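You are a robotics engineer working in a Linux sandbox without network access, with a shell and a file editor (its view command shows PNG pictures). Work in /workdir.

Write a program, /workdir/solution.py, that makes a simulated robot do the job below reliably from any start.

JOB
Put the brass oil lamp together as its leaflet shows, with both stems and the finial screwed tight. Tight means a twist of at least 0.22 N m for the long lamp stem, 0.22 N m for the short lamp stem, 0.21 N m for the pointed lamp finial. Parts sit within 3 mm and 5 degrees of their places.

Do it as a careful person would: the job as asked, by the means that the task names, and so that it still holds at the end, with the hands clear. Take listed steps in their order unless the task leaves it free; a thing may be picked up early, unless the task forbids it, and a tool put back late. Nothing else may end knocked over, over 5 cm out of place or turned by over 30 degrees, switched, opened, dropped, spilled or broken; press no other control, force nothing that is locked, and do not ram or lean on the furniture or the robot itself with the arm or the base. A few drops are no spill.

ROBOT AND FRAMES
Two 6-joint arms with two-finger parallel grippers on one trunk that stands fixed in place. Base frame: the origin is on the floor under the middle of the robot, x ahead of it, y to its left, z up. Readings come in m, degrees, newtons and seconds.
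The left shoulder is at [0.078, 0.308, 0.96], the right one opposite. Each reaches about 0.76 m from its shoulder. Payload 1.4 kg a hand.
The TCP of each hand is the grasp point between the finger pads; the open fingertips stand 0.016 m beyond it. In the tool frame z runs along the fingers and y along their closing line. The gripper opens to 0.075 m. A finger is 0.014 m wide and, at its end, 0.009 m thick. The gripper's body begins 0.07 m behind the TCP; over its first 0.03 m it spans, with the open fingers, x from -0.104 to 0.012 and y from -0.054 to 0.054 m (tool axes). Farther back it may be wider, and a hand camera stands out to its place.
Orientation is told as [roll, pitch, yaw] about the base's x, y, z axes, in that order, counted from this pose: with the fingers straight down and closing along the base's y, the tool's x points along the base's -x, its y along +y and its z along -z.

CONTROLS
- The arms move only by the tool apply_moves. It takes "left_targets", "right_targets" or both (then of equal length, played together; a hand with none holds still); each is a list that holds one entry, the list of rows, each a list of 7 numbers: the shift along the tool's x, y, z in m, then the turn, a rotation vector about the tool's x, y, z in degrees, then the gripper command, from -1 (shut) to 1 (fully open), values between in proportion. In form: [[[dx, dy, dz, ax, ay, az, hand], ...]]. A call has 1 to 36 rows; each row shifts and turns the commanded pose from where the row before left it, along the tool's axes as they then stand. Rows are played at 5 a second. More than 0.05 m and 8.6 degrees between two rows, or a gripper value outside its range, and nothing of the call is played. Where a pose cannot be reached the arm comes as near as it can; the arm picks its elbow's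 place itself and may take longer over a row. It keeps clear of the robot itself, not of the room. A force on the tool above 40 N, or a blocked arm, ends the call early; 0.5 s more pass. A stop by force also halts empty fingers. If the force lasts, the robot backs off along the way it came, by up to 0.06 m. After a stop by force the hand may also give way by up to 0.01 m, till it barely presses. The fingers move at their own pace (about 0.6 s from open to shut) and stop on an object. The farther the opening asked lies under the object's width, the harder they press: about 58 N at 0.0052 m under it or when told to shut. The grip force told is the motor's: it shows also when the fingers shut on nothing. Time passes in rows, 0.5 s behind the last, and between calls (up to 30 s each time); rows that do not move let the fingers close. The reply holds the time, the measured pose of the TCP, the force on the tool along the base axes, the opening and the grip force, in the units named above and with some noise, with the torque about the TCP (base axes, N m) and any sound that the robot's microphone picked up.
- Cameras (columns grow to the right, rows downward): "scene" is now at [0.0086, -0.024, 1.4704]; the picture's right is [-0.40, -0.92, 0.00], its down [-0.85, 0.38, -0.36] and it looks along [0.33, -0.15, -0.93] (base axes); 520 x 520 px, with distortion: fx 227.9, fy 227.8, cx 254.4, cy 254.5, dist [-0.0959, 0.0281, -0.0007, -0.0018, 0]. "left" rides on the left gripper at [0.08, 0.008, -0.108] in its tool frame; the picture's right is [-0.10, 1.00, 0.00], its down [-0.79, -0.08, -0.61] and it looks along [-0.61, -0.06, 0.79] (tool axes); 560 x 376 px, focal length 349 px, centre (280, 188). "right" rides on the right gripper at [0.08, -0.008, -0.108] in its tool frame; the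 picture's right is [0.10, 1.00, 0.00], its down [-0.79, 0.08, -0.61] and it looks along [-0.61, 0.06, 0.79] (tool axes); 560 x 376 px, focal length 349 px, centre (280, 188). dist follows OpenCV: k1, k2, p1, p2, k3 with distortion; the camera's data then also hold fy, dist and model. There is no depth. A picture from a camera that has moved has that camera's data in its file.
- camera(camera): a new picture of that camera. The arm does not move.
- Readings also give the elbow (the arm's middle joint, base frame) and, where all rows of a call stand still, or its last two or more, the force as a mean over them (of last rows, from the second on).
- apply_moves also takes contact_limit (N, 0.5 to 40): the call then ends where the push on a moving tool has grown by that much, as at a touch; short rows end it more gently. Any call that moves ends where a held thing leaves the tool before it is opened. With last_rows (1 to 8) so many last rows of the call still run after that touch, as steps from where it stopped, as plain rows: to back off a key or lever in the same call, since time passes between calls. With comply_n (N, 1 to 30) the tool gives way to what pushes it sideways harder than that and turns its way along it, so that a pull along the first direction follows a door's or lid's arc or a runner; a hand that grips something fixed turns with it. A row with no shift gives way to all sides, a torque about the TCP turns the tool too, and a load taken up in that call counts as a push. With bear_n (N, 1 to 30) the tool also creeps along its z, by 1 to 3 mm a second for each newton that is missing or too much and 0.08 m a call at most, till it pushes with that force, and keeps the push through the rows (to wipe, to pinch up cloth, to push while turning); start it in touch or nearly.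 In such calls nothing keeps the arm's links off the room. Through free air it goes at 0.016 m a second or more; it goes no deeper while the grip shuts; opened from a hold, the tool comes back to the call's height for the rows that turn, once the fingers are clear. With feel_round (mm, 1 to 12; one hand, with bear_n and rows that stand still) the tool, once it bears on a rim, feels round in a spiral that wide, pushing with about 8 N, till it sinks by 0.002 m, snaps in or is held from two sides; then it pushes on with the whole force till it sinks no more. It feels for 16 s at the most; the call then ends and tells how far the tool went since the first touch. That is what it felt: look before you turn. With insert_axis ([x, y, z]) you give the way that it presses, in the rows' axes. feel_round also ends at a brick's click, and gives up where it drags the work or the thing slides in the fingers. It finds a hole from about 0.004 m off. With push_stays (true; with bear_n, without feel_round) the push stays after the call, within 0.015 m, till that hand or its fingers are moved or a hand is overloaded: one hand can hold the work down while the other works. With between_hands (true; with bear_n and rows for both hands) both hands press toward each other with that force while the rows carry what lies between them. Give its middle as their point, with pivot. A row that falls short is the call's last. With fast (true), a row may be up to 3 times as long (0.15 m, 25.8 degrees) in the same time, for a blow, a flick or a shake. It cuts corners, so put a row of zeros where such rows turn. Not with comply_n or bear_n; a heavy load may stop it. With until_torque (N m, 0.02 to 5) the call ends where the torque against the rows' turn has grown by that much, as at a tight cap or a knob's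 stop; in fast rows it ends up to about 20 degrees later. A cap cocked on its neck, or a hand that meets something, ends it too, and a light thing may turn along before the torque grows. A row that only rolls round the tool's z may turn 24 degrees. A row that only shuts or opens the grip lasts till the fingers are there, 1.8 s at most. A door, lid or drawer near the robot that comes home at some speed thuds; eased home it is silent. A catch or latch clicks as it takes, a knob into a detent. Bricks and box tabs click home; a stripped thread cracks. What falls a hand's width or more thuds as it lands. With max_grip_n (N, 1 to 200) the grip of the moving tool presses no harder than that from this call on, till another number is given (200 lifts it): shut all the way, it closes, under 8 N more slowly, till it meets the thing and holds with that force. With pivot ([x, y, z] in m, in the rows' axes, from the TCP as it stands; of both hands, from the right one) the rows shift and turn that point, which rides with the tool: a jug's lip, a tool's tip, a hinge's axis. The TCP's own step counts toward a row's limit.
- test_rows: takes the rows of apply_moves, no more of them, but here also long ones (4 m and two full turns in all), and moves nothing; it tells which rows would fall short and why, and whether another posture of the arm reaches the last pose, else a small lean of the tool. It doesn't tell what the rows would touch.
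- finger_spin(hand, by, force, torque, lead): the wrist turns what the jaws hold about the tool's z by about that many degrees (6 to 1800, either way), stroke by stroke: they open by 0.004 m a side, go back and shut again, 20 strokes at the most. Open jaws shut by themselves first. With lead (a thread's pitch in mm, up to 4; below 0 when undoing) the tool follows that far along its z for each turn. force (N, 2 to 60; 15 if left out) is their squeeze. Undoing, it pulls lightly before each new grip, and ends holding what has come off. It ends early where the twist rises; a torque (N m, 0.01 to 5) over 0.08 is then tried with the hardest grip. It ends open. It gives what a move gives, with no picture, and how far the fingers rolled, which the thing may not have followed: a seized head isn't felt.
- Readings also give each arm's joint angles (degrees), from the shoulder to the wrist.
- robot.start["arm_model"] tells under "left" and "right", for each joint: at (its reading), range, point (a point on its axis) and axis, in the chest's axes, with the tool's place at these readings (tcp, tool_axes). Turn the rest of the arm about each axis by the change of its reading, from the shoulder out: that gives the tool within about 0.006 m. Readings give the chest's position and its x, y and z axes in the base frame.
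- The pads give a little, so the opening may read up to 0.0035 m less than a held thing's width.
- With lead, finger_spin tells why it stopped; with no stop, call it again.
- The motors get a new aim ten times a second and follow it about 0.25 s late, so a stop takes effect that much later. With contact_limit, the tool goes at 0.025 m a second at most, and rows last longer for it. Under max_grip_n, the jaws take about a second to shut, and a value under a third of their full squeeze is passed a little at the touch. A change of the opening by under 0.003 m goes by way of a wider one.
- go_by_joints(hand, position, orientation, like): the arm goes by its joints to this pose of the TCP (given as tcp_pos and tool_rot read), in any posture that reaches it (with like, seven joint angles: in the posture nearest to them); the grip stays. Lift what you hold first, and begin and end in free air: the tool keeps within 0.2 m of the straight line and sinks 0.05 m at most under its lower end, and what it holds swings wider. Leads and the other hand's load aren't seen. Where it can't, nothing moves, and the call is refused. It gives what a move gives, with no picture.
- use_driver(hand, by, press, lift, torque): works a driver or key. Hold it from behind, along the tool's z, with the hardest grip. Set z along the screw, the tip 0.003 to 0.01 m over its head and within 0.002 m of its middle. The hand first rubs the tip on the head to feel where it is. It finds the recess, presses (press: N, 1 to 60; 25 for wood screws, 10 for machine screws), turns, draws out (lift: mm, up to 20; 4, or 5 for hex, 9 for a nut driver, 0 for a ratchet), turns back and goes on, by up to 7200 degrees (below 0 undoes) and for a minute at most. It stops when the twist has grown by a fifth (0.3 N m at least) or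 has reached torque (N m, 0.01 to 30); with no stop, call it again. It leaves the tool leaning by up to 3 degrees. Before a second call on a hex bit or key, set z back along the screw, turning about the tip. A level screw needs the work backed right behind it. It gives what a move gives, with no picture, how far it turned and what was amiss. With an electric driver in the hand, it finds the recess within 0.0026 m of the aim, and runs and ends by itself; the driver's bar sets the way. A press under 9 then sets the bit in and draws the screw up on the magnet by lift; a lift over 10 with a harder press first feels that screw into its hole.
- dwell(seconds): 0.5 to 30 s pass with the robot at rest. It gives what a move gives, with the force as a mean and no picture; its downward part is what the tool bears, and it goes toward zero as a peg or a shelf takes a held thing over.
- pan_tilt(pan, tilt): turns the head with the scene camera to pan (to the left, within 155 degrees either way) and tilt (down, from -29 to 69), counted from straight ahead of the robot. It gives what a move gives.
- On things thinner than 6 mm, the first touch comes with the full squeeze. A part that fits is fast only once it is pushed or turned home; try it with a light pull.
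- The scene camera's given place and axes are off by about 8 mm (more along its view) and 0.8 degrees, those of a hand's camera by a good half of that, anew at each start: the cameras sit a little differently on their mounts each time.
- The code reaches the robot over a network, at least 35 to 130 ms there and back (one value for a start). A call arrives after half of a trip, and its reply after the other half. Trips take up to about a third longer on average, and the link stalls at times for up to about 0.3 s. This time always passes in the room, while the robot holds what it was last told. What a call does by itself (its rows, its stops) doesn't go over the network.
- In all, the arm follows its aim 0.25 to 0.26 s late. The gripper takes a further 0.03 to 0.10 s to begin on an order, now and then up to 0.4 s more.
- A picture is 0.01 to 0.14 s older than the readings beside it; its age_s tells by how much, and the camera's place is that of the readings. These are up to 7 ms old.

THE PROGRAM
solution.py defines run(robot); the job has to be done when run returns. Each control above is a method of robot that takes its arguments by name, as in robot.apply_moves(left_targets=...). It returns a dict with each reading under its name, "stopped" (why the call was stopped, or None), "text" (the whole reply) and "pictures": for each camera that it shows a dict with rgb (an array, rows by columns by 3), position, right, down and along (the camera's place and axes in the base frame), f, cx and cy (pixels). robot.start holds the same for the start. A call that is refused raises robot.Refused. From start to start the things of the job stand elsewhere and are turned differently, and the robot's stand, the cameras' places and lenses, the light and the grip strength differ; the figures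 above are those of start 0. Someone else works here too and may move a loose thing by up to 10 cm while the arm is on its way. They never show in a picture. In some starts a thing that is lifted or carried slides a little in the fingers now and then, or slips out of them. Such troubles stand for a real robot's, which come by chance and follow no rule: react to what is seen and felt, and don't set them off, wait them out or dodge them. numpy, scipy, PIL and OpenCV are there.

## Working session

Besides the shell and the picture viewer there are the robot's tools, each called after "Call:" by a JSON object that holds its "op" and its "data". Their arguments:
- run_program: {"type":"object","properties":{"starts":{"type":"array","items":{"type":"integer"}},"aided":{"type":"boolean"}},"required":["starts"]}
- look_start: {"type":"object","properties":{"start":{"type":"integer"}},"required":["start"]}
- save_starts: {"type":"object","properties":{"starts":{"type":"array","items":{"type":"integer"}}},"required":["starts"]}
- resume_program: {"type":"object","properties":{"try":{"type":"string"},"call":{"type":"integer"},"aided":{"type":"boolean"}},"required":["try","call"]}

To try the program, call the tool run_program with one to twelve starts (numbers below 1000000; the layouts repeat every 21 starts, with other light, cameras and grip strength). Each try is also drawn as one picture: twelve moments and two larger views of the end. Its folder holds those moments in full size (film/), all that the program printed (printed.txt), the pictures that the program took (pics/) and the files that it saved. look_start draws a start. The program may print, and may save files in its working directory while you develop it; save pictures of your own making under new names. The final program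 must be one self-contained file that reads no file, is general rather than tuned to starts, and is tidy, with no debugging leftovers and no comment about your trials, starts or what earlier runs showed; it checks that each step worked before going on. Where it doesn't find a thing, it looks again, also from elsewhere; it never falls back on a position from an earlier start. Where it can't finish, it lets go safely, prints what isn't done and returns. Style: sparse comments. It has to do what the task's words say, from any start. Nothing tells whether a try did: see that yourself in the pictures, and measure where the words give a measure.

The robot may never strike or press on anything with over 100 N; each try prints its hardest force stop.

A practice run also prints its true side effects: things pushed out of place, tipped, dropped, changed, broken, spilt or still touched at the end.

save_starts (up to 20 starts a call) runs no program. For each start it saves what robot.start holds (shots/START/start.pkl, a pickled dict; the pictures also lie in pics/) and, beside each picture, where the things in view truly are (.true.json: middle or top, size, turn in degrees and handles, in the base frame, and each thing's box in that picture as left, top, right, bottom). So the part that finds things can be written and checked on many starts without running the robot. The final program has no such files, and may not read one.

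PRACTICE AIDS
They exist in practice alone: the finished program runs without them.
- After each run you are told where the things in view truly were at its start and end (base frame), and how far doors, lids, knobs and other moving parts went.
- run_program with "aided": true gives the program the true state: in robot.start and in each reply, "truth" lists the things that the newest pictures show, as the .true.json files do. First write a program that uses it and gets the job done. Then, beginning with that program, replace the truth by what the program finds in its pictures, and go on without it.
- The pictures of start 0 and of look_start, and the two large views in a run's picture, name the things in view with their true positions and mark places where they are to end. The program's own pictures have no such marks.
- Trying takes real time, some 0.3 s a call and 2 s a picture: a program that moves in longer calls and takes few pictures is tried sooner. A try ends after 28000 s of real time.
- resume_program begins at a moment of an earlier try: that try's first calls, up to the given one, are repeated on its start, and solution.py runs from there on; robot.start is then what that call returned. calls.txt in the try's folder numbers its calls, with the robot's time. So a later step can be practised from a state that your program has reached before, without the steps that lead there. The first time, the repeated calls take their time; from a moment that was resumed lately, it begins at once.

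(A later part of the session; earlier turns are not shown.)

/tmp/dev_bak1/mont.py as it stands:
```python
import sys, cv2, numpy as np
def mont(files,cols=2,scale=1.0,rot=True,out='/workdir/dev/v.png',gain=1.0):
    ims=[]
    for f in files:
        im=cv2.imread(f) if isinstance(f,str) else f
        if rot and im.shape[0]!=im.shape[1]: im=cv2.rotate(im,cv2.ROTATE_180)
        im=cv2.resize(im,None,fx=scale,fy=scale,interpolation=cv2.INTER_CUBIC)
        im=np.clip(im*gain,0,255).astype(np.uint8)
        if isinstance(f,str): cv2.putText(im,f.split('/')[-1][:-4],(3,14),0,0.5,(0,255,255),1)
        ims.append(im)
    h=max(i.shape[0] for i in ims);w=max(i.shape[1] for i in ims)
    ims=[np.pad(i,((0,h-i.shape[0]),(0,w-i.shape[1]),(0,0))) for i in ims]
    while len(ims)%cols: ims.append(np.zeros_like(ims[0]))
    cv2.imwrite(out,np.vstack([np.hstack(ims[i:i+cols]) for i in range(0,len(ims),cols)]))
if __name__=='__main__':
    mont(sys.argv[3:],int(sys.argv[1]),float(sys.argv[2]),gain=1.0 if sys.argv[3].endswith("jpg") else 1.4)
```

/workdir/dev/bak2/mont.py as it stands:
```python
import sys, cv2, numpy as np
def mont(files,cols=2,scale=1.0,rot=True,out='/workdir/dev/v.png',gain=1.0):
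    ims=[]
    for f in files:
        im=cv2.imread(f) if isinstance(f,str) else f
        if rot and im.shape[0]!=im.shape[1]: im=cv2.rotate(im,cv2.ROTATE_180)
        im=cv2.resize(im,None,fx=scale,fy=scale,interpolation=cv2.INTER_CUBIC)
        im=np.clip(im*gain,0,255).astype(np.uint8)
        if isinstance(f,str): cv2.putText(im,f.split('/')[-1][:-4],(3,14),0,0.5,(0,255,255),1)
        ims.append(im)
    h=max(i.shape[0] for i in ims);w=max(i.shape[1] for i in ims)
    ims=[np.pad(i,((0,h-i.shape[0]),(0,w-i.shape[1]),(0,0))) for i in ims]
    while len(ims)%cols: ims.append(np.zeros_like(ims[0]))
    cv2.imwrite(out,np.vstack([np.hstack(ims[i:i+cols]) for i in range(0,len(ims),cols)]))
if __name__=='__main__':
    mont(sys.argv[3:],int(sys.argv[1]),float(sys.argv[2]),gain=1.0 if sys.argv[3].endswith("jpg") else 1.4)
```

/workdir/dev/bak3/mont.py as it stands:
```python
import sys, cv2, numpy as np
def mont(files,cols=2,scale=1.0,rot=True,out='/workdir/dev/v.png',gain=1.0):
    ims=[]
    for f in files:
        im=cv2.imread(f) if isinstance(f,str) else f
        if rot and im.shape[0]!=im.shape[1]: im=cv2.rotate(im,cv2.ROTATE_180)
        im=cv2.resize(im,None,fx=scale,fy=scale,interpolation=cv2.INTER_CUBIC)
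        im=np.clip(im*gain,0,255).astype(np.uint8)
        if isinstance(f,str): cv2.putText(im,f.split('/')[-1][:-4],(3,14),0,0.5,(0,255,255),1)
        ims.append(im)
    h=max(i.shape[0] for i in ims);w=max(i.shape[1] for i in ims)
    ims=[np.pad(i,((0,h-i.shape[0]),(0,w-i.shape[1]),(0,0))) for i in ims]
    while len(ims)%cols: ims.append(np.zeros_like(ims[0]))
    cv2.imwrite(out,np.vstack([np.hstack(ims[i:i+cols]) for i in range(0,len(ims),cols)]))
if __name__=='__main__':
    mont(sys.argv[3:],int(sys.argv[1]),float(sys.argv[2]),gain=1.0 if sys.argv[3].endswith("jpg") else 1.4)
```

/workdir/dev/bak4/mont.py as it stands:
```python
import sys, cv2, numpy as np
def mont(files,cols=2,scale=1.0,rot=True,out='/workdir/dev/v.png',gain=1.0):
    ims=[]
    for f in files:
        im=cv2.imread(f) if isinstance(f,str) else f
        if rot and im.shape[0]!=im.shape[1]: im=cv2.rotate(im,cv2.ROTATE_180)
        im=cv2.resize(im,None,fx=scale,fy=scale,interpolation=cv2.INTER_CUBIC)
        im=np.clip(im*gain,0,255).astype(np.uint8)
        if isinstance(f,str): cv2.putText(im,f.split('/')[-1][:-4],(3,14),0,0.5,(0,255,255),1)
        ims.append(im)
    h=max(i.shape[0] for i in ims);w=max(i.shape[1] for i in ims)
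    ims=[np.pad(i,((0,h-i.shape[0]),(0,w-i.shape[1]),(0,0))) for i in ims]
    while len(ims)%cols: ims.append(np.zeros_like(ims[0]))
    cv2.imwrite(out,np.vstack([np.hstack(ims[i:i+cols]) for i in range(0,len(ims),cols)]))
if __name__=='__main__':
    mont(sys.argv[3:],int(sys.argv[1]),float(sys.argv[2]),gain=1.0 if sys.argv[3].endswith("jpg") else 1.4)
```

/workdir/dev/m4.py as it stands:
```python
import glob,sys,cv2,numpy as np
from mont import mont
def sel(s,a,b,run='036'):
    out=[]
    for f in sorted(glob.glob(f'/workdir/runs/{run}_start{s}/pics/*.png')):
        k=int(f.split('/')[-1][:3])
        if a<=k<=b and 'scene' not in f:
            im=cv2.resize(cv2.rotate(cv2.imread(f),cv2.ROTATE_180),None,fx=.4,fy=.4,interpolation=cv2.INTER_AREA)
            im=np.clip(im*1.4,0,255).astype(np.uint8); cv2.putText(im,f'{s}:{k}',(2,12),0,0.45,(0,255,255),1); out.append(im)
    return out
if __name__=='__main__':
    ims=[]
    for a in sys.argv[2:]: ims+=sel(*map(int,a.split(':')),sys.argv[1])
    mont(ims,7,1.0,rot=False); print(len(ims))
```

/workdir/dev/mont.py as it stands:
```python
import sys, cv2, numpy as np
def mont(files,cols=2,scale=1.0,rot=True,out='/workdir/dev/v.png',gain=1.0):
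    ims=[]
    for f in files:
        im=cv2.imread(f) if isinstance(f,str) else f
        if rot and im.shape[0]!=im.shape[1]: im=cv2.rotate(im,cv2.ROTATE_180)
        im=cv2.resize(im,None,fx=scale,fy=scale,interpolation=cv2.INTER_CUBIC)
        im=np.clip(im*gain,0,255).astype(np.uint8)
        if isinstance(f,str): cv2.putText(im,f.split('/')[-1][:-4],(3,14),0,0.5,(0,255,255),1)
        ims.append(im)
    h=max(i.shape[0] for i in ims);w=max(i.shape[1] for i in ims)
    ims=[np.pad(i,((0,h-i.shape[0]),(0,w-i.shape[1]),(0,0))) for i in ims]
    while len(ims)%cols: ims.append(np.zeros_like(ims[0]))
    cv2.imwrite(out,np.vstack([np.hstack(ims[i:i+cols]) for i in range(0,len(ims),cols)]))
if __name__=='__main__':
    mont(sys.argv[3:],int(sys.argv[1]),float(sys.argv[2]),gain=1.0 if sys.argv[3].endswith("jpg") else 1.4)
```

View /workdir/dev/v.png

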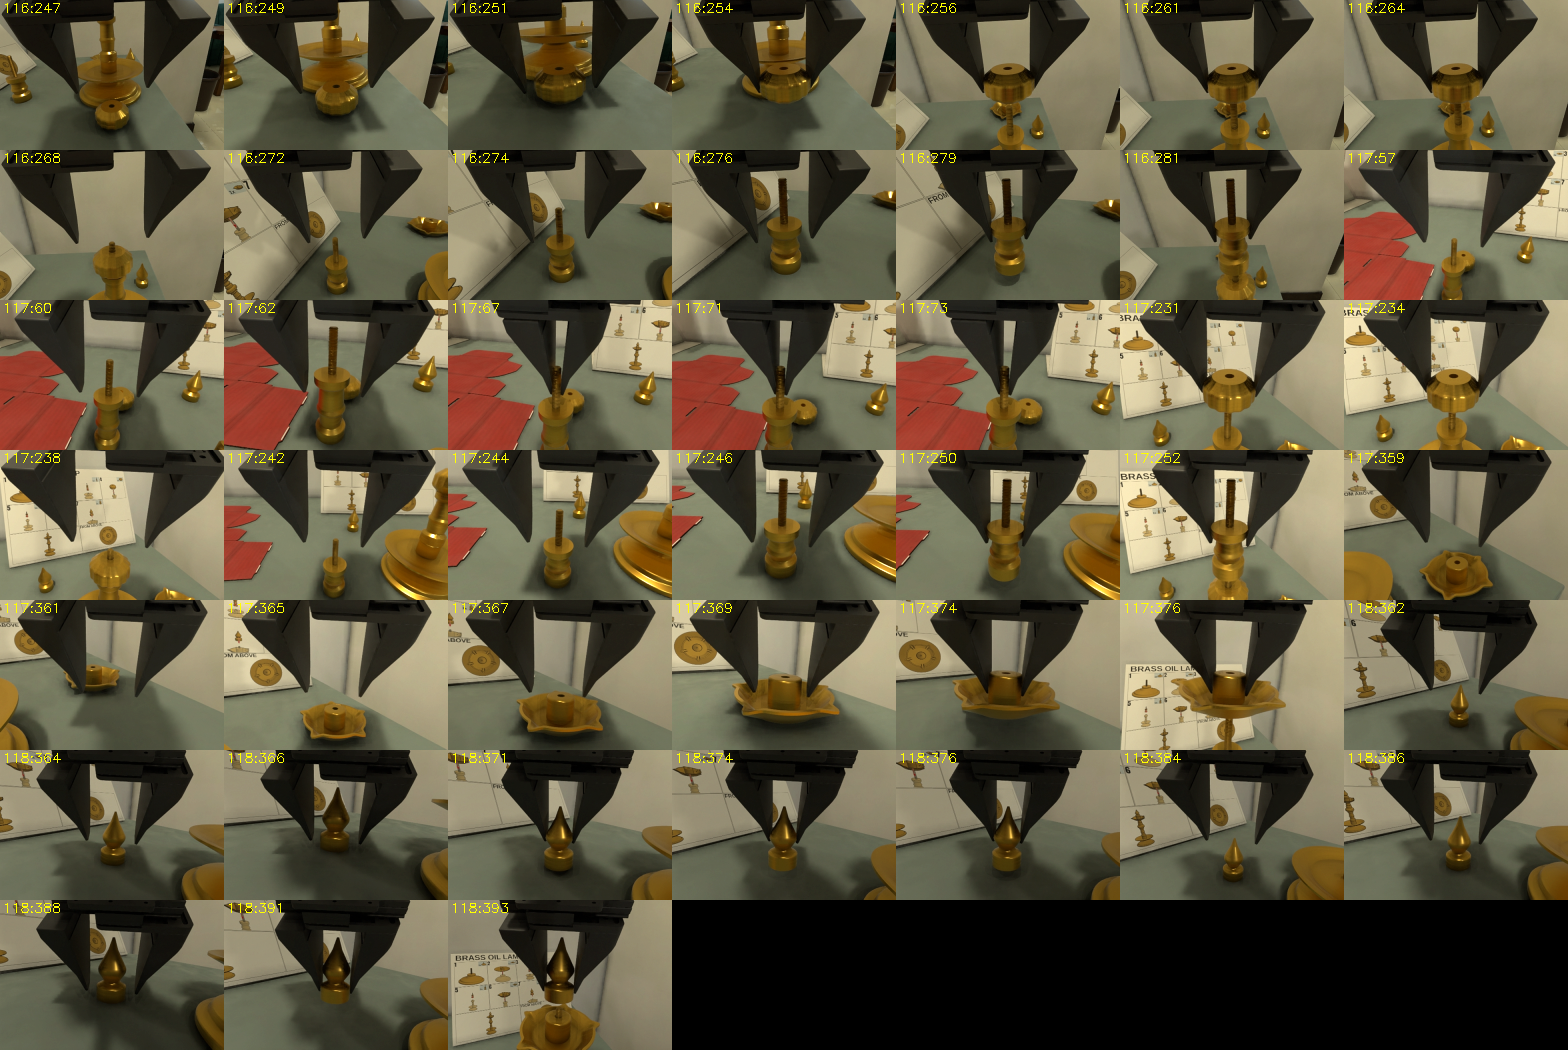

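```bash
cd /workdir/dev; python3 m4.py 036 116:26:113 113:25:43 119:26:46 117:74:95
```

```text
35
```

View /workdir/dev/v.png

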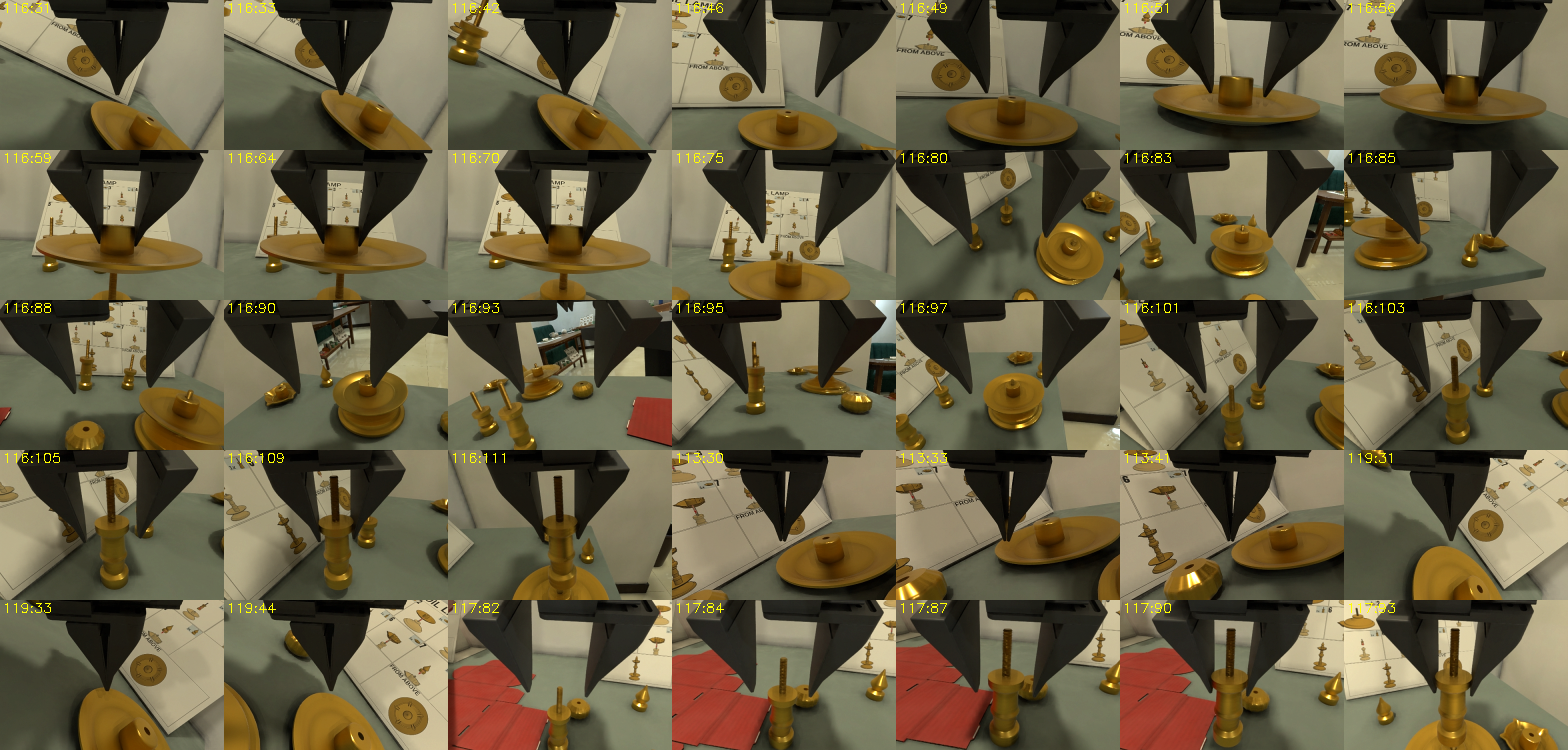

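Call:
{"op": "run_program", "data": {"starts": [120,121,122,123,124,125,126,127,128,129,130]}}

```text
start 120: the program ran to its end; ended at 1123 s after 610 calls; force stops 0; side effects: none; picture: runs/037_start120/film.png
truly, at the start (base frame, m): lamp foot middle [0.554, -0.174, 0.773], turned 70.0 degrees; round drip dish middle [0.779, -0.136, 0.744], turned -44.0 degrees; ribbed lamp bead middle [0.372, -0.032, 0.745], turned 54.0 degrees; spouted oil dish middle [0.713, -0.29, 0.745], turned -35.0 degrees; long lamp stem middle [0.438, 0.087, 0.79], turned -92.0 degrees; short lamp stem middle [0.708, -0.033, 0.777], turned -72.0 degrees; pointed lamp finial middle [0.466, -0.053, 0.762], turned 121.0 degrees; red sweet box right inner wall middle [0.327, 0.126, 0.731], turned to 0.0 degrees (shut 90.0, open 0.0); red sweet box right front ear middle [0.206, 0.119, 0.731], turned to -0.0 degrees (shut 90.0, open 0.0); red sweet box right wall top middle [0.302, 0.151, 0.731], turned to 0.0 degrees (shut 90.0, open 0.0); red sweet box right outer wall middle [0.276, 0.176, 0.731], turned to -0.0 degrees (shut 90.0, open 0.0); red sweet box right back ear middle [0.333, 0.247, 0.731], turned to 0.0 degrees (shut 90.0, open 0.0); red sweet box front wall middle [0.123, 0.201, 0.731], turned to 0.0 degrees (shut 90.0, open 0.0); red sweet box middle [0.187, 0.265, 0.731], turned -45.0 degrees; red sweet box back wall middle [0.252, 0.33, 0.731], turned to -0.0 degrees (shut 90.0, open 0.0); red sweet box right lid wing middle [0.391, 0.319, 0.731], turned to 0.0 degrees (shut 90.0, open 0.0)
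truly, at the end (base frame, m): lamp foot middle [0.554, -0.174, 0.773], turned 70.0 degrees; round drip dish middle [0.554, -0.175, 0.79], turned -12.0 degrees; ribbed lamp bead middle [0.554, -0.174, 0.897], turned 25.0 degrees; spouted oil dish middle [0.552, -0.178, 0.979], turned -26.0 degrees; long lamp stem middle [0.554, -0.174, 0.864], turned 36.0 degrees; short lamp stem middle [0.554, -0.174, 0.959], turned 92.0 degrees; pointed lamp finial middle [0.554, -0.174, 1.026], turned 83.0 degrees; red sweet box left lid wing middle [0.241, 0.469, 0.731], turned to 0.0 degrees (shut 90.0, open 0.0); red sweet box left back ear middle [0.169, 0.411, 0.731], turned to 0.0 degrees (shut 90.0, open 0.0); red sweet box lid middle [0.316, 0.394, 0.731], turned to -0.0 degrees (shut 90.0, open 0.0); red sweet box back wall middle [0.252, 0.33, 0.731], turned to -0.0 degrees (shut 90.0, open 0.0); fennel candy box middle [0.028, 0.587, 0.739], turned -40.0 degrees; red sweet box tuck flap middle [0.377, 0.455, 0.731], turned to -0.0 degrees (shut 90.0, open 0.0); red sweet box middle [0.187, 0.265, 0.731], turned -45.0 degrees; coconut fudge bar middle [-0.043, 0.516, 0.738], turned -44.0 degrees; leaflet middle [0.13, 0.773, 0.863], turned -45.0 degrees
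truly, parts that move: red sweet box right inner wall turns from 90 (shut) to 0 (open) degrees: 0 at the start, 0 to 0 on the way, 0 at the end; red sweet box right front ear turns from 90 (shut) to 0 (open) degrees: -0 at the start, -0 to -0 on the way, -0 at the end; red sweet box right wall top turns from 90 (shut) to 0 (open) degrees: 0 at the start, 0 to 0 on the way, 0 at the end; red sweet box right outer wall turns from 90 (shut) to 0 (open) degrees: -0 at the start, -0 to -0 on the way, -0 at the end; red sweet box right back ear turns from 90 (shut) to 0 (open) degrees: 0 at the start, 0 to 0 on the way, 0 at the end; red sweet box front wall turns from 90 (shut) to 0 (open) degrees: 0 at the start, 0 to 0 on the way, 0 at the end; red sweet box back wall turns from 90 (shut) to 0 (open) degrees: -0 at the start, -0 to -0 on the way, -0 at the end; red sweet box right lid wing turns from 90 (shut) to 0 (open) degrees: 0 at the start, 0 to 0 on the way, 0 at the end
The lamp is put together.

start 121: the program ran to its end; ended at 957 s after 518 calls; force stops 0; side effects: none; picture: runs/037_start121/film.png
truly, at the start (base frame, m): lamp foot middle [0.507, -0.104, 0.773], turned -45.0 degrees; round drip dish middle [0.714, -0.149, 0.744], turned -52.0 degrees; ribbed lamp bead middle [0.36, 0.089, 0.745], turned 25.0 degrees; spouted oil dish middle [0.612, -0.265, 0.745], turned 38.0 degrees; long lamp stem middle [0.562, 0.035, 0.79], turned -39.0 degrees; short lamp stem middle [0.517, 0.146, 0.777], turned -102.0 degrees; pointed lamp finial middle [0.356, -0.056, 0.762], turned -170.0 degrees; red sweet box lid middle [0.28, 0.429, 0.731], turned to -0.0 degrees (shut 90.0, open 0.0); red sweet box left lid wing middle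 [0.206, 0.504, 0.731], turned to 0.0 degrees (shut 90.0, open 0.0); red sweet box tuck flap middle [0.341, 0.49, 0.731], turned to -0.0 degrees (shut 90.0, open 0.0); red sweet box back wall middle [0.217, 0.365, 0.731], turned to -0.0 degrees (shut 90.0, open 0.0); red sweet box right lid wing middle [0.356, 0.354, 0.731], turned to 0.0 degrees (shut 90.0, open 0.0); red sweet box right back ear middle [0.298, 0.282, 0.731], turned to 0.0 degrees (shut 90.0, open 0.0); red sweet box middle [0.152, 0.301, 0.731], turned -45.0 degrees; red sweet box right outer wall middle [0.241, 0.211, 0.731], turned to -0.0 degrees (shut 90.0, open 0.0); red sweet box right wall top middle [0.266, 0.186, 0.731], turned to 0.0 degrees (shut 90.0, open 0.0)
truly, at the end (base frame, m): lamp foot middle [0.506, -0.104, 0.773], turned -45.0 degrees; round drip dish middle [0.506, -0.104, 0.79], turned -35.0 degrees; ribbed lamp bead middle [0.506, -0.104, 0.897], turned -9.0 degrees; spouted oil dish middle [0.511, -0.108, 0.979], turned 48.0 degrees; long lamp stem middle [0.506, -0.104, 0.864], turned 113.0 degrees; short lamp stem middle [0.506, -0.104, 0.959], turned 34.0 degrees; pointed lamp finial middle [0.506, -0.104, 1.026], turned 141.0 degrees; red sweet box left lid wing middle [0.206, 0.504, 0.731], turned to 0.0 degrees (shut 90.0, open 0.0); red sweet box lid middle [0.28, 0.429, 0.731], turned to -0.0 degrees (shut 90.0, open 0.0); red sweet box back wall middle [0.217, 0.365, 0.731], turned to -0.0 degrees (shut 90.0, open 0.0); red sweet box tuck flap middle [0.341, 0.49, 0.731], turned to -0.0 degrees (shut 90.0, open 0.0); red sweet box middle [0.152, 0.301, 0.731], turned -45.0 degrees; fennel candy box middle [-0.007, 0.622, 0.739], turned -40.0 degrees; red sweet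 box right lid wing middle [0.356, 0.354, 0.731], turned to 0.0 degrees (shut 90.0, open 0.0); red sweet box right back ear middle [0.298, 0.282, 0.731], turned to 0.0 degrees (shut 90.0, open 0.0); coconut fudge bar middle [-0.078, 0.552, 0.738], turned -44.0 degrees
truly, parts that move: red sweet box lid turns from 90 (shut) to 0 (open) degrees: -0 at the start, -0 to -0 on the way, -0 at the end; red sweet box left lid wing turns from 90 (shut) to 0 (open) degrees: 0 at the start, 0 to 0 on the way, 0 at the end; red sweet box tuck flap turns from 90 (shut) to 0 (open) degrees: -0 at the start, -0 to -0 on the way, -0 at the end; red sweet box back wall turns from 90 (shut) to 0 (open) degrees: -0 at the start, -0 to -0 on the way, -0 at the end; red sweet box right lid wing turns from 90 (shut) to 0 (open) degrees: 0 at the start, 0 to 0 on the way, 0 at the end; red sweet box right back ear turns from 90 (shut) to 0 (open) degrees: 0 at the start, 0 to 0 on the way, 0 at the end; red sweet box right outer wall turns from 90 (shut) to 0 (open) degrees: -0 at the start, -0 to -0 on the way, -0 at the end; red sweet box right wall top turns from 90 (shut) to 0 (open) degrees: 0 at the start, 0 to 0 on the way, 0 at the end
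The lamp is put together.

start 122: the program ran to its end; ended at 957 s after 528 calls; force stops 0; side effects: none; picture: runs/037_start122/film.png
truly, at the start (base frame, m): lamp foot middle [0.502, -0.17, 0.773], turned -45.0 degrees; round drip dish middle [0.7, -0.127, 0.744], turned -42.0 degrees; ribbed lamp bead middle [0.566, 0.011, 0.745], turned 35.0 degrees; spouted oil dish middle [0.576, -0.294, 0.745], turned -46.0 degrees; long lamp stem middle [0.31, 0.003, 0.79], turned -16.0 degrees; short lamp stem middle [0.444, -0.261, 0.777], turned -11.0 degrees; pointed lamp finial middle [0.404, 0.053, 0.762], turned 124.0 degrees; red sweet box right inner wall middle [0.291, 0.09, 0.731], turned to 0.0 degrees (shut 90.0, open 0.0); red sweet box right wall top middle [0.266, 0.115, 0.731], turned to 0.0 degrees (shut 90.0, open 0.0); red sweet box right outer wall middle [0.241, 0.141, 0.731], turned to -0.0 degrees (shut 90.0, open 0.0); red sweet box right back ear middle [0.298, 0.211, 0.731], turned to 0.0 degrees (shut 90.0, open 0.0); red sweet box right front ear middle [0.17, 0.084, 0.731], turned to -0.0 degrees (shut 90.0, open 0.0); red sweet box right lid wing middle [0.356, 0.283, 0.731], turned to 0.0 degrees (shut 90.0, open 0.0); red sweet box middle [0.152, 0.23, 0.731], turned -45.0 degrees; red sweet box back wall middle [0.217, 0.295, 0.731], turned to -0.0 degrees (shut 90.0, open 0.0); red sweet box lid middle [0.28, 0.358, 0.731], turned to -0.0 degrees (shut 90.0, open 0.0)
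truly, at the end (base frame, m): lamp foot middle [0.502, -0.17, 0.773], turned -45.0 degrees; round drip dish middle [0.503, -0.17, 0.79], turned -43.0 degrees; ribbed lamp bead middle [0.502, -0.17, 0.897], turned 26.0 degrees; spouted oil dish middle [0.499, -0.174, 0.979], turned -32.0 degrees; long lamp stem middle [0.502, -0.17, 0.864], turned 121.0 degrees; short lamp stem middle [0.502, -0.17, 0.959], turned 140.0 degrees; pointed lamp finial middle [0.502, -0.17, 1.026], turned 75.0 degrees; red sweet box left lid wing middle [0.206, 0.434, 0.731], turned to 0.0 degrees (shut 90.0, open 0.0); red sweet box lid middle [0.28, 0.358, 0.731], turned to -0.0 degrees (shut 90.0, open 0.0); red sweet box tuck flap middle [0.341, 0.419, 0.731], turned to -0.0 degrees (shut 90.0, open 0.0); leaflet middle [0.095, 0.738, 0.863], turned -45.0 degrees; fennel candy box middle [-0.007, 0.552, 0.739], turned -40.0 degrees; red sweet box back wall middle [0.217, 0.295, 0.731], turned to -0.0 degrees (shut 90.0, open 0.0); coconut fudge bar middle [-0.078, 0.481, 0.738], turned -44.0 degrees; red sweet box middle [0.152, 0.23, 0.731], turned -45.0 degrees; red sweet box right lid wing middle [0.356, 0.283, 0.731], turned to 0.0 degrees (shut 90.0, open 0.0)
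truly, parts that move: red sweet box right inner wall turns from 90 (shut) to 0 (open) degrees: 0 at the start, 0 to 0 on the way, 0 at the end; red sweet box right wall top turns from 90 (shut) to 0 (open) degrees: 0 at the start, 0 to 0 on the way, 0 at the end; red sweet box right outer wall turns from 90 (shut) to 0 (open) degrees: -0 at the start, -0 to -0 on the way, -0 at the end; red sweet box right back ear turns from 90 (shut) to 0 (open) degrees: 0 at the start, 0 to 0 on the way, 0 at the end; red sweet box right front ear turns from 90 (shut) to 0 (open) degrees: -0 at the start, -0 to -0 on the way, -0 at the end; red sweet box right lid wing turns from 90 (shut) to 0 (open) degrees: 0 at the start, 0 to 0 on the way, 0 at the end; red sweet box back wall turns from 90 (shut) to 0 (open) degrees: -0 at the start, -0 to -0 on the way, -0 at the end; red sweet box lid turns from 90 (shut) to 0 (open) degrees: -0 at the start, -0 to -0 on the way, -0 at the end
The lamp is put together.

start 123: the program ran to its end; ended at 1051 s after 563 calls; force stops 0; side effects: none; picture: runs/037_start123/film.png
truly, at the start (base frame, m): lamp foot middle [0.416, 0.135, 0.773], turned 41.0 degrees; round drip dish middle [0.65, -0.126, 0.744], turned -37.0 degrees; ribbed lamp bead middle [0.555, -0.034, 0.745], turned 133.0 degrees; spouted oil dish middle [0.546, -0.261, 0.745], turned 48.0 degrees; long lamp stem middle [0.381, -0.002, 0.79], turned 108.0 degrees; short lamp stem middle [0.515, 0.044, 0.777], turned -56.0 degrees; pointed lamp finial middle [0.423, -0.061, 0.762], turned 0.0 degrees; red sweet box right inner wall middle [0.221, 0.161, 0.731], turned to 0.0 degrees (shut 90.0, open 0.0); red sweet box right wall top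 middle [0.196, 0.186, 0.731], turned to 0.0 degrees (shut 90.0, open 0.0); red sweet box right back ear middle [0.227, 0.282, 0.731], turned to 0.0 degrees (shut 90.0, open 0.0); red sweet box right lid wing middle [0.285, 0.354, 0.731], turned to 0.0 degrees (shut 90.0, open 0.0); red sweet box right outer wall middle [0.17, 0.211, 0.731], turned to -0.0 degrees (shut 90.0, open 0.0); leaflet middle [0.651, 0.173, 0.863], turned -42.0 degrees; red sweet box back wall middle [0.146, 0.365, 0.731], turned to -0.0 degrees (shut 90.0, open 0.0); red sweet box lid middle [0.21, 0.429, 0.731], turned to -0.0 degrees (shut 90.0, open 0.0); red sweet box tuck flap middle [0.27, 0.49, 0.731], turned to -0.0 degrees (shut 90.0, open 0.0)
truly, at the end (base frame, m): lamp foot middle [0.416, 0.134, 0.773], turned 40.0 degrees; round drip dish middle [0.416, 0.134, 0.79], turned -5.0 degrees; ribbed lamp bead middle [0.416, 0.134, 0.897], turned 147.0 degrees; spouted oil dish middle [0.42, 0.132, 0.979], turned 78.0 degrees; long lamp stem middle [0.416, 0.134, 0.864], turned -90.0 degrees; short lamp stem middle [0.416, 0.134, 0.959], turned 120.0 degrees; pointed lamp finial middle [0.416, 0.134, 1.026], turned -16.0 degrees; red sweet box left lid wing middle [0.135, 0.504, 0.731], turned to 0.0 degrees (shut 90.0, open 0.0); red sweet box lid middle [0.21, 0.429, 0.731], turned to -0.0 degrees (shut 90.0, open 0.0); red sweet box tuck flap middle [0.27, 0.49, 0.731], turned to -0.0 degrees (shut 90.0, open 0.0); red sweet box back wall middle [0.146, 0.365, 0.731], turned to -0.0 degrees (shut 90.0, open 0.0); red sweet box right lid wing middle [0.285, 0.354, 0.731], turned to 0.0 degrees (shut 90.0, open 0.0); red sweet box right back ear middle [0.227, 0.282, 0.731],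 turned to 0.0 degrees (shut 90.0, open 0.0); red sweet box right outer wall middle [0.17, 0.211, 0.731], turned to -0.0 degrees (shut 90.0, open 0.0); fennel candy box middle [-0.078, 0.622, 0.739], turned -40.0 degrees; red sweet box right wall top middle [0.196, 0.186, 0.731], turned to 0.0 degrees (shut 90.0, open 0.0)
truly, parts that move: red sweet box right inner wall turns from 90 (shut) to 0 (open) degrees: 0 at the start, 0 to 0 on the way, 0 at the end; red sweet box right wall top turns from 90 (shut) to 0 (open) degrees: 0 at the start, 0 to 0 on the way, 0 at the end; red sweet box right back ear turns from 90 (shut) to 0 (open) degrees: 0 at the start, 0 to 0 on the way, 0 at the end; red sweet box right lid wing turns from 90 (shut) to 0 (open) degrees: 0 at the start, 0 to 0 on the way, 0 at the end; red sweet box right outer wall turns from 90 (shut) to 0 (open) degrees: -0 at the start, -0 to -0 on the way, -0 at the end; red sweet box back wall turns from 90 (shut) to 0 (open) degrees: -0 at the start, -0 to -0 on the way, -0 at the end; red sweet box lid turns from 90 (shut) to 0 (open) degrees: -0 at the start, -0 to -0 on the way, -0 at the end; red sweet box tuck flap turns from 90 (shut) to 0 (open) degrees: -0 at the start, -0 to -0 on the way, -0 at the end
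The lamp is put together.

start 124: the program ran to its end; ended at 951 s after 518 calls; force stops 0; side effects: none; picture: runs/037_start124/film.png
truly, at the start (base frame, m): lamp foot middle [0.464, -0.146, 0.773], turned 146.0 degrees; round drip dish middle [0.666, -0.175, 0.744], turned -133.0 degrees; ribbed lamp bead middle [0.362, -0.039, 0.745], turned 124.0 degrees; spouted oil dish middle [0.574, -0.294, 0.745], turned 51.0 degrees; long lamp stem middle [0.434, 0.006, 0.79], turned 165.0 degrees; short lamp stem middle [0.397, 0.085, 0.777], turned -155.0 degrees; pointed lamp finial middle [0.314, -0.11, 0.762], turned -134.0 degrees; red sweet box right inner wall middle [0.256, 0.126, 0.731], turned to 0.0 degrees (shut 90.0, open 0.0); red sweet box right wall top middle [0.231, 0.151, 0.731], turned to 0.0 degrees (shut 90.0, open 0.0); red sweet box right outer wall middle [0.206, 0.176, 0.731], turned to -0.0 degrees (shut 90.0, open 0.0); red sweet box right back ear middle [0.263, 0.247, 0.731], turned to 0.0 degrees (shut 90.0, open 0.0); red sweet box middle [0.117, 0.265, 0.731], turned -45.0 degrees; red sweet box right lid wing middle [0.32, 0.319, 0.731], turned to 0.0 degrees (shut 90.0, open 0.0); red sweet box back wall middle [0.181, 0.33, 0.731], turned to -0.0 degrees (shut 90.0, open 0.0); red sweet box lid middle [0.245, 0.393, 0.731], turned to -0.0 degrees (shut 90.0, open 0.0)
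truly, at the end (base frame, m): lamp foot middle [0.464, -0.146, 0.773], turned 146.0 degrees; round drip dish middle [0.464, -0.146, 0.79], turned -125.0 degrees; ribbed lamp bead middle [0.464, -0.145, 0.897], turned 99.0 degrees; spouted oil dish middle [0.469, -0.147, 0.979], turned 67.0 degrees; long lamp stem middle [0.464, -0.146, 0.864], turned -52.0 degrees; short lamp stem middle [0.464, -0.146, 0.959], turned -25.0 degrees; pointed lamp finial middle [0.464, -0.146, 1.026], turned 176.0 degrees; red sweet box left lid wing middle [0.17, 0.469, 0.731], turned to 0.0 degrees (shut 90.0, open 0.0); red sweet box lid middle [0.245, 0.393, 0.731], turned to -0.0 degrees (shut 90.0, open 0.0); red sweet box tuck flap middle [0.306, 0.454, 0.731], turned to -0.0 degrees (shut 90.0, open 0.0); red sweet box back wall middle [0.181, 0.33, 0.731], turned to -0.0 degrees (shut 90.0, open 0.0); red sweet box right lid wing middle [0.32, 0.319, 0.731], turned to 0.0 degrees (shut 90.0, open 0.0); fennel candy box middle [-0.042, 0.587, 0.739], turned -40.0 degrees; leaflet middle [0.059, 0.773, 0.863], turned -45.0 degrees; red sweet box middle [0.117, 0.265, 0.731], turned -45.0 degrees; red sweet box right back ear middle [0.263, 0.247, 0.731], turned to 0.0 degrees (shut 90.0, open 0.0)
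truly, parts that move: red sweet box right inner wall turns from 90 (shut) to 0 (open) degrees: 0 at the start, 0 to 0 on the way, 0 at the end; red sweet box right wall top turns from 90 (shut) to 0 (open) degrees: 0 at the start, 0 to 0 on the way, 0 at the end; red sweet box right outer wall turns from 90 (shut) to 0 (open) degrees: -0 at the start, -0 to -0 on the way, -0 at the end; red sweet box right back ear turns from 90 (shut) to 0 (open) degrees: 0 at the start, 0 to 0 on the way, 0 at the end; red sweet box right lid wing turns from 90 (shut) to 0 (open) degrees: 0 at the start, 0 to 0 on the way, 0 at the end; red sweet box back wall turns from 90 (shut) to 0 (open) degrees: -0 at the start, -0 to -0 on the way, -0 at the end; red sweet box lid turns from 90 (shut) to 0 (open) degrees: -0 at the start, -0 to -0 on the way, -0 at the end; red sweet box left lid wing turns from 90 (shut) to 0 (open) degrees: 0 at the start, 0 to 0 on the way, 0 at the end
The lamp is put together.

start 125: the program ran to its end; ended at 927 s after 525 calls; force stops 0; side effects: none; picture: runs/037_start125/film.png
truly, at the start (base frame, m): lamp foot middle [0.397, -0.186, 0.773], turned 87.0 degrees; round drip dish middle [0.592, -0.327, 0.744], turned -83.0 degrees; ribbed lamp bead middle [0.401, -0.033, 0.745], turned 177.0 degrees; spouted oil dish middle [0.414, -0.355, 0.745], turned 53.0 degrees; long lamp stem middle [0.61, -0.178, 0.79], turned 167.0 degrees; short lamp stem middle [0.529, -0.08, 0.777], turned -128.0 degrees; pointed lamp finial middle [0.52, 0.074, 0.762], turned -44.0 degrees; red sweet box left front ear middle [0.38, 0.471, 0.731], turned to -0.0 degrees (shut 90.0, open 0.0); red sweet box front wall middle [0.379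, 0.355, 0.731], turned to 0.0 degrees (shut 90.0, open 0.0); red sweet box left outer wall middle [0.47, 0.481, 0.731], turned to -0.0 degrees (shut 90.0, open 0.0); red sweet box middle [0.47, 0.355, 0.731], turned -90.0 degrees; red sweet box right front ear middle [0.38, 0.239, 0.731], turned to -0.0 degrees (shut 90.0, open 0.0); red sweet box left wall top middle [0.47, 0.517, 0.731], turned to 0.0 degrees (shut 90.0, open 0.0); red sweet box left inner wall middle [0.47, 0.552, 0.731], turned to 0.0 degrees (shut 90.0, open 0.0); red sweet box right outer wall middle [0.47, 0.229, 0.731], turned to -0.0 degrees (shut 90.0, open 0.0); red sweet box left back ear middle [0.56, 0.471, 0.731], turned to 0.0 degrees (shut 90.0, open 0.0)
truly, at the end (base frame, m): lamp foot middle [0.397, -0.186, 0.773], turned 86.0 degrees; round drip dish middle [0.397, -0.186, 0.79], turned -62.0 degrees; ribbed lamp bead middle [0.397, -0.186, 0.897], turned 154.0 degrees; spouted oil dish middle [0.402, -0.186, 0.979], turned 77.0 degrees; long lamp stem middle [0.397, -0.186, 0.864], turned -23.0 degrees; short lamp stem middle [0.397, -0.186, 0.959], turned 36.0 degrees; pointed lamp finial middle [0.397, -0.186, 1.026], turned -88.0 degrees; red sweet box left front ear middle [0.38, 0.471, 0.731], turned to -0.0 degrees (shut 90.0, open 0.0); red sweet box front wall middle [0.379, 0.355, 0.731], turned to 0.0 degrees (shut 90.0, open 0.0); peanut brittle bar middle [0.385, 0.695, 0.738], turned -93.0 degrees; red sweet box left wall top middle [0.47, 0.517, 0.731], turned to 0.0 degrees (shut 90.0, open 0.0); red sweet box left outer wall middle [0.47, 0.481, 0.731], turned to -0.0 degrees (shut 90.0, open 0.0); red sweet box left inner wall middle [0.47, 0.552, 0.731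], turned to 0.0 degrees (shut 90.0, open 0.0); red sweet box middle [0.47, 0.355, 0.731], turned -90.0 degrees; red sweet box right front ear middle [0.38, 0.239, 0.731], turned to -0.0 degrees (shut 90.0, open 0.0); coconut fudge bar middle [0.485, 0.695, 0.738], turned -89.0 degrees
truly, parts that move: red sweet box left front ear turns from 90 (shut) to 0 (open) degrees: -0 at the start, -0 to -0 on the way, -0 at the end; red sweet box front wall turns from 90 (shut) to 0 (open) degrees: 0 at the start, 0 to 0 on the way, 0 at the end; red sweet box left outer wall turns from 90 (shut) to 0 (open) degrees: -0 at the start, -0 to -0 on the way, -0 at the end; red sweet box right front ear turns from 90 (shut) to 0 (open) degrees: -0 at the start, -0 to -0 on the way, -0 at the end; red sweet box left wall top turns from 90 (shut) to 0 (open) degrees: 0 at the start, 0 to 0 on the way, 0 at the end; red sweet box left inner wall turns from 90 (shut) to 0 (open) degrees: 0 at the start, 0 to 0 on the way, 0 at the end; red sweet box right outer wall turns from 90 (shut) to 0 (open) degrees: -0 at the start, -0 to -0 on the way, -0 at the end; red sweet box left back ear turns from 90 (shut) to 0 (open) degrees: 0 at the start, 0 to 0 on the way, 0 at the end
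The lamp is put together.

start 126: the program ran to its end; ended at 966 s after 515 calls; force stops 0; side effects: none; picture: runs/037_start126/film.png
truly, at the start (base frame, m): lamp foot middle [0.428, -0.098, 0.773], turned -47.0 degrees; round drip dish middle [0.667, -0.116, 0.744], turned -44.0 degrees; ribbed lamp bead middle [0.567, 0.025, 0.745], turned 0.0 degrees; spouted oil dish middle [0.574, -0.291, 0.745], turned -67.0 degrees; long lamp stem middle [0.349, 0.032, 0.79], turned 133.0 degrees; short lamp stem middle [0.3, -0.039, 0.777], turned -137.0 degrees; pointed lamp finial middle [0.468, -0.249, 0.762], turned 125.0 degrees; red sweet box right inner wall middle [0.221, 0.161, 0.731], turned to 0.0 degrees (shut 90.0, open 0.0); red sweet box right wall top middle [0.196, 0.186, 0.731], turned to 0.0 degrees (shut 90.0, open 0.0); red sweet box right outer wall middle [0.17, 0.211, 0.731], turned to -0.0 degrees (shut 90.0, open 0.0); red sweet box right back ear middle [0.227, 0.282, 0.731], turned to 0.0 degrees (shut 90.0, open 0.0); red sweet box right lid wing middle [0.285, 0.354, 0.731], turned to 0.0 degrees (shut 90.0, open 0.0); red sweet box back wall middle [0.146, 0.365, 0.731], turned to -0.0 degrees (shut 90.0, open 0.0); leaflet middle [0.682, 0.131, 0.863], turned -46.0 degrees; red sweet box lid middle [0.21, 0.429, 0.731], turned to -0.0 degrees (shut 90.0, open 0.0)
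truly, at the end (base frame, m): lamp foot middle [0.428, -0.098, 0.773], turned -47.0 degrees; round drip dish middle [0.428, -0.098, 0.79], turned -37.0 degrees; ribbed lamp bead middle [0.429, -0.098, 0.897], turned 19.0 degrees; spouted oil dish middle [0.425, -0.101, 0.979], turned -47.0 degrees; long lamp stem middle [0.428, -0.098, 0.864], turned -88.0 degrees; short lamp stem middle [0.428, -0.098, 0.959], turned -4.0 degrees; pointed lamp finial middle [0.428, -0.098, 1.026], turned 119.0 degrees; red sweet box left lid wing middle [0.135, 0.504, 0.731], turned to 0.0 degrees (shut 90.0, open 0.0); red sweet box lid middle [0.21, 0.429, 0.731], turned to -0.0 degrees (shut 90.0, open 0.0); red sweet box tuck flap middle [0.271, 0.49, 0.731], turned to -0.0 degrees (shut 90.0, open 0.0); red sweet box back wall middle [0.146, 0.365, 0.731], turned to -0.0 degrees (shut 90.0, open 0.0); red sweet box right lid wing middle [0.285, 0.354, 0.731], turned to 0.0 degrees (shut 90.0, open 0.0); red sweet box right back ear middle [0.227, 0.282, 0.731], turned to 0.0 degrees (shut 90.0, open 0.0); red sweet box left inner wall middle [-0.058, 0.44, 0.731], turned to 0.0 degrees (shut 90.0, open 0.0); fennel candy box middle [-0.078, 0.622, 0.739], turned -40.0 degrees; leaflet middle [0.024, 0.809, 0.863], turned -45.0 degrees
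truly, parts that move: red sweet box right inner wall turns from 90 (shut) to 0 (open) degrees: 0 at the start, 0 to 0 on the way, 0 at the end; red sweet box right wall top turns from 90 (shut) to 0 (open) degrees: 0 at the start, 0 to 0 on the way, 0 at the end; red sweet box right outer wall turns from 90 (shut) to 0 (open) degrees: -0 at the start, -0 to -0 on the way, -0 at the end; red sweet box right back ear turns from 90 (shut) to 0 (open) degrees: 0 at the start, 0 to 0 on the way, 0 at the end; red sweet box right lid wing turns from 90 (shut) to 0 (open) degrees: 0 at the start, 0 to 0 on the way, 0 at the end; red sweet box back wall turns from 90 (shut) to 0 (open) degrees: -0 at the start, -0 to -0 on the way, -0 at the end; red sweet box lid turns from 90 (shut) to 0 (open) degrees: -0 at the start, -0 to -0 on the way, -0 at the end; red sweet box left lid wing turns from 90 (shut) to 0 (open) degrees: 0 at the start, 0 to 0 on the way, 0 at the end
The lamp is put together.

start 127: the program ran to its end; ended at 938 s after 500 calls; force stops 0; side effects: none; picture: runs/037_start127/film.png
truly, at the start (base frame, m): lamp foot middle [0.491, -0.172, 0.773], turned 48.0 degrees; round drip dish middle [0.726, -0.17, 0.744], turned -42.0 degrees; ribbed lamp bead middle [0.605, -0.008, 0.745], turned 180.0 degrees; spouted oil dish middle [0.607, -0.314, 0.745], turned 56.0 degrees; long lamp stem middle [0.332, -0.029, 0.79], turned 131.0 degrees; short lamp stem middle [0.506, 0.046, 0.777], turned -4.0 degrees; pointed lamp finial middle [0.391, 0.013, 0.762], turned -16.0 degrees; red sweet box right inner wall middle [0.291, 0.09, 0.731], turned to 0.0 degrees (shut 90.0, open 0.0); red sweet box right wall top middle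 [0.266, 0.115, 0.731], turned to 0.0 degrees (shut 90.0, open 0.0); red sweet box right outer wall middle [0.241, 0.141, 0.731], turned to -0.0 degrees (shut 90.0, open 0.0); red sweet box right back ear middle [0.298, 0.211, 0.731], turned to 0.0 degrees (shut 90.0, open 0.0); red sweet box right front ear middle [0.17, 0.084, 0.731], turned to -0.0 degrees (shut 90.0, open 0.0); red sweet box right lid wing middle [0.356, 0.283, 0.731], turned to 0.0 degrees (shut 90.0, open 0.0); red sweet box middle [0.152, 0.23, 0.731], turned -45.0 degrees; red sweet box back wall middle [0.217, 0.295, 0.731], turned to -0.0 degrees (shut 90.0, open 0.0); red sweet box lid middle [0.28, 0.358, 0.731], turned to -0.0 degrees (shut 90.0, open 0.0)
truly, at the end (base frame, m): lamp foot middle [0.491, -0.172, 0.773], turned 47.0 degrees; round drip dish middle [0.49, -0.172, 0.79], turned -38.0 degrees; ribbed lamp bead middle [0.492, -0.172, 0.897], turned 176.0 degrees; spouted oil dish middle [0.495, -0.173, 0.979], turned 67.0 degrees; long lamp stem middle [0.491, -0.172, 0.864], turned -94.0 degrees; short lamp stem middle [0.491, -0.172, 0.959], turned 134.0 degrees; pointed lamp finial middle [0.491, -0.172, 1.026], turned -64.0 degrees; red sweet box left lid wing middle [0.206, 0.434, 0.731], turned to 0.0 degrees (shut 90.0, open 0.0); leaflet middle [0.095, 0.738, 0.863], turned -45.0 degrees; fennel candy box middle [-0.007, 0.552, 0.739], turned -40.0 degrees; red sweet box lid middle [0.28, 0.358, 0.731], turned to -0.0 degrees (shut 90.0, open 0.0); red sweet box tuck flap middle [0.341, 0.419, 0.731], turned to -0.0 degrees (shut 90.0, open 0.0); red sweet box back wall middle [0.217, 0.295, 0.731], turned to -0.0 degrees (shut 90.0, open 0.0); coconut fudge bar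 middle [-0.078, 0.481, 0.738], turned -44.0 degrees; red sweet box middle [0.152, 0.23, 0.731], turned -45.0 degrees; red sweet box right lid wing middle [0.356, 0.283, 0.731], turned to 0.0 degrees (shut 90.0, open 0.0)
truly, parts that move: red sweet box right inner wall turns from 90 (shut) to 0 (open) degrees: 0 at the start, 0 to 0 on the way, 0 at the end; red sweet box right wall top turns from 90 (shut) to 0 (open) degrees: 0 at the start, 0 to 0 on the way, 0 at the end; red sweet box right outer wall turns from 90 (shut) to 0 (open) degrees: -0 at the start, -0 to -0 on the way, -0 at the end; red sweet box right back ear turns from 90 (shut) to 0 (open) degrees: 0 at the start, 0 to 0 on the way, 0 at the end; red sweet box right front ear turns from 90 (shut) to 0 (open) degrees: -0 at the start, -0 to -0 on the way, -0 at the end; red sweet box right lid wing turns from 90 (shut) to 0 (open) degrees: 0 at the start, 0 to 0 on the way, 0 at the end; red sweet box back wall turns from 90 (shut) to 0 (open) degrees: -0 at the start, -0 to -0 on the way, -0 at the end; red sweet box lid turns from 90 (shut) to 0 (open) degrees: -0 at the start, -0 to -0 on the way, -0 at the end
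The lamp is put together.

start 128: the program ran to its end; ended at 1128 s after 607 calls; force stops 3, the hardest at 46 N; side effects: none; picture: runs/037_start128/film.png
truly, at the start (base frame, m): lamp foot middle [0.422, -0.088, 0.773], turned -65.0 degrees; round drip dish middle [0.684, -0.139, 0.744], turned 27.0 degrees; ribbed lamp bead middle [0.485, 0.064, 0.745], turned -74.0 degrees; spouted oil dish middle [0.507, -0.258, 0.745], turned -19.0 degrees; long lamp stem middle [0.532, -0.016, 0.79], turned 154.0 degrees; short lamp stem middle [0.276, -0.026, 0.777], turned -75.0 degrees; pointed lamp finial middle [0.329, 0.068, 0.762], turned 130.0 degrees; red sweet box right inner wall middle [0.221, 0.161, 0.731], turned to 0.0 degrees (shut 90.0, open 0.0); red sweet box right wall top middle [0.196, 0.186, 0.731], turned to 0.0 degrees (shut 90.0, open 0.0); red sweet box right outer wall middle [0.17, 0.211, 0.731], turned to -0.0 degrees (shut 90.0, open 0.0); red sweet box right back ear middle [0.227, 0.282, 0.731], turned to 0.0 degrees (shut 90.0, open 0.0); red sweet box right lid wing middle [0.285, 0.354, 0.731], turned to 0.0 degrees (shut 90.0, open 0.0); red sweet box back wall middle [0.146, 0.365, 0.731], turned to -0.0 degrees (shut 90.0, open 0.0); red sweet box lid middle [0.21, 0.429, 0.731], turned to -0.0 degrees (shut 90.0, open 0.0); leaflet middle [0.687, 0.15, 0.863], turned -44.0 degrees; red sweet box tuck flap middle [0.271, 0.49, 0.731], turned to -0.0 degrees (shut 90.0, open 0.0)
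truly, at the end (base frame, m): lamp foot middle [0.379, -0.032, 0.773], turned -65.0 degrees; round drip dish middle [0.378, -0.033, 0.79], turned 52.0 degrees; ribbed lamp bead middle [0.379, -0.032, 0.897], turned -99.0 degrees; spouted oil dish middle [0.379, -0.036, 0.979], turned 10.0 degrees; long lamp stem middle [0.379, -0.032, 0.864], turned -34.0 degrees; short lamp stem middle [0.379, -0.032, 0.959], turned 91.0 degrees; pointed lamp finial middle [0.379, -0.032, 1.026], turned 8.0 degrees; red sweet box left lid wing middle [0.135, 0.504, 0.731], turned to 0.0 degrees (shut 90.0, open 0.0); red sweet box lid middle [0.21, 0.429, 0.731], turned to -0.0 degrees (shut 90.0, open 0.0); red sweet box tuck flap middle [0.271, 0.49, 0.731], turned to -0.0 degrees (shut 90.0, open 0.0); red sweet box back wall middle [0.146, 0.365, 0.731], turned to -0.0 degrees (shut 90.0, open 0.0); red sweet box right lid wing middle [0.285, 0.354, 0.731], turned to 0.0 degrees (shut 90.0, open 0.0); red sweet box right back ear middle [0.227, 0.282, 0.731], turned to 0.0 degrees (shut 90.0, open 0.0); red sweet box right outer wall middle [0.17, 0.211, 0.731], turned to -0.0 degrees (shut 90.0, open 0.0); red sweet box right wall top middle [0.196, 0.186, 0.731], turned to 0.0 degrees (shut 90.0, open 0.0); red sweet box right inner wall middle [0.221, 0.161, 0.731], turned to 0.0 degrees (shut 90.0, open 0.0)
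truly, parts that move: red sweet box right inner wall turns from 90 (shut) to 0 (open) degrees: 0 at the start, 0 to 0 on the way, 0 at the end; red sweet box right wall top turns from 90 (shut) to 0 (open) degrees: 0 at the start, 0 to 0 on the way, 0 at the end; red sweet box right outer wall turns from 90 (shut) to 0 (open) degrees: -0 at the start, -0 to -0 on the way, -0 at the end; red sweet box right back ear turns from 90 (shut) to 0 (open) degrees: 0 at the start, 0 to 0 on the way, 0 at the end; red sweet box right lid wing turns from 90 (shut) to 0 (open) degrees: 0 at the start, 0 to 0 on the way, 0 at the end; red sweet box back wall turns from 90 (shut) to 0 (open) degrees: -0 at the start, -0 to -0 on the way, -0 at the end; red sweet box lid turns from 90 (shut) to 0 (open) degrees: -0 at the start, -0 to -0 on the way, -0 at the end; red sweet box tuck flap turns from 90 (shut) to 0 (open) degrees: -0 at the start, -0 to -0 on the way, -0 at the end
The lamp is put together.

start 129: the program ran to its end; ended at 914 s after 490 calls; force stops 0; side effects: none; picture: runs/037_start129/film.png
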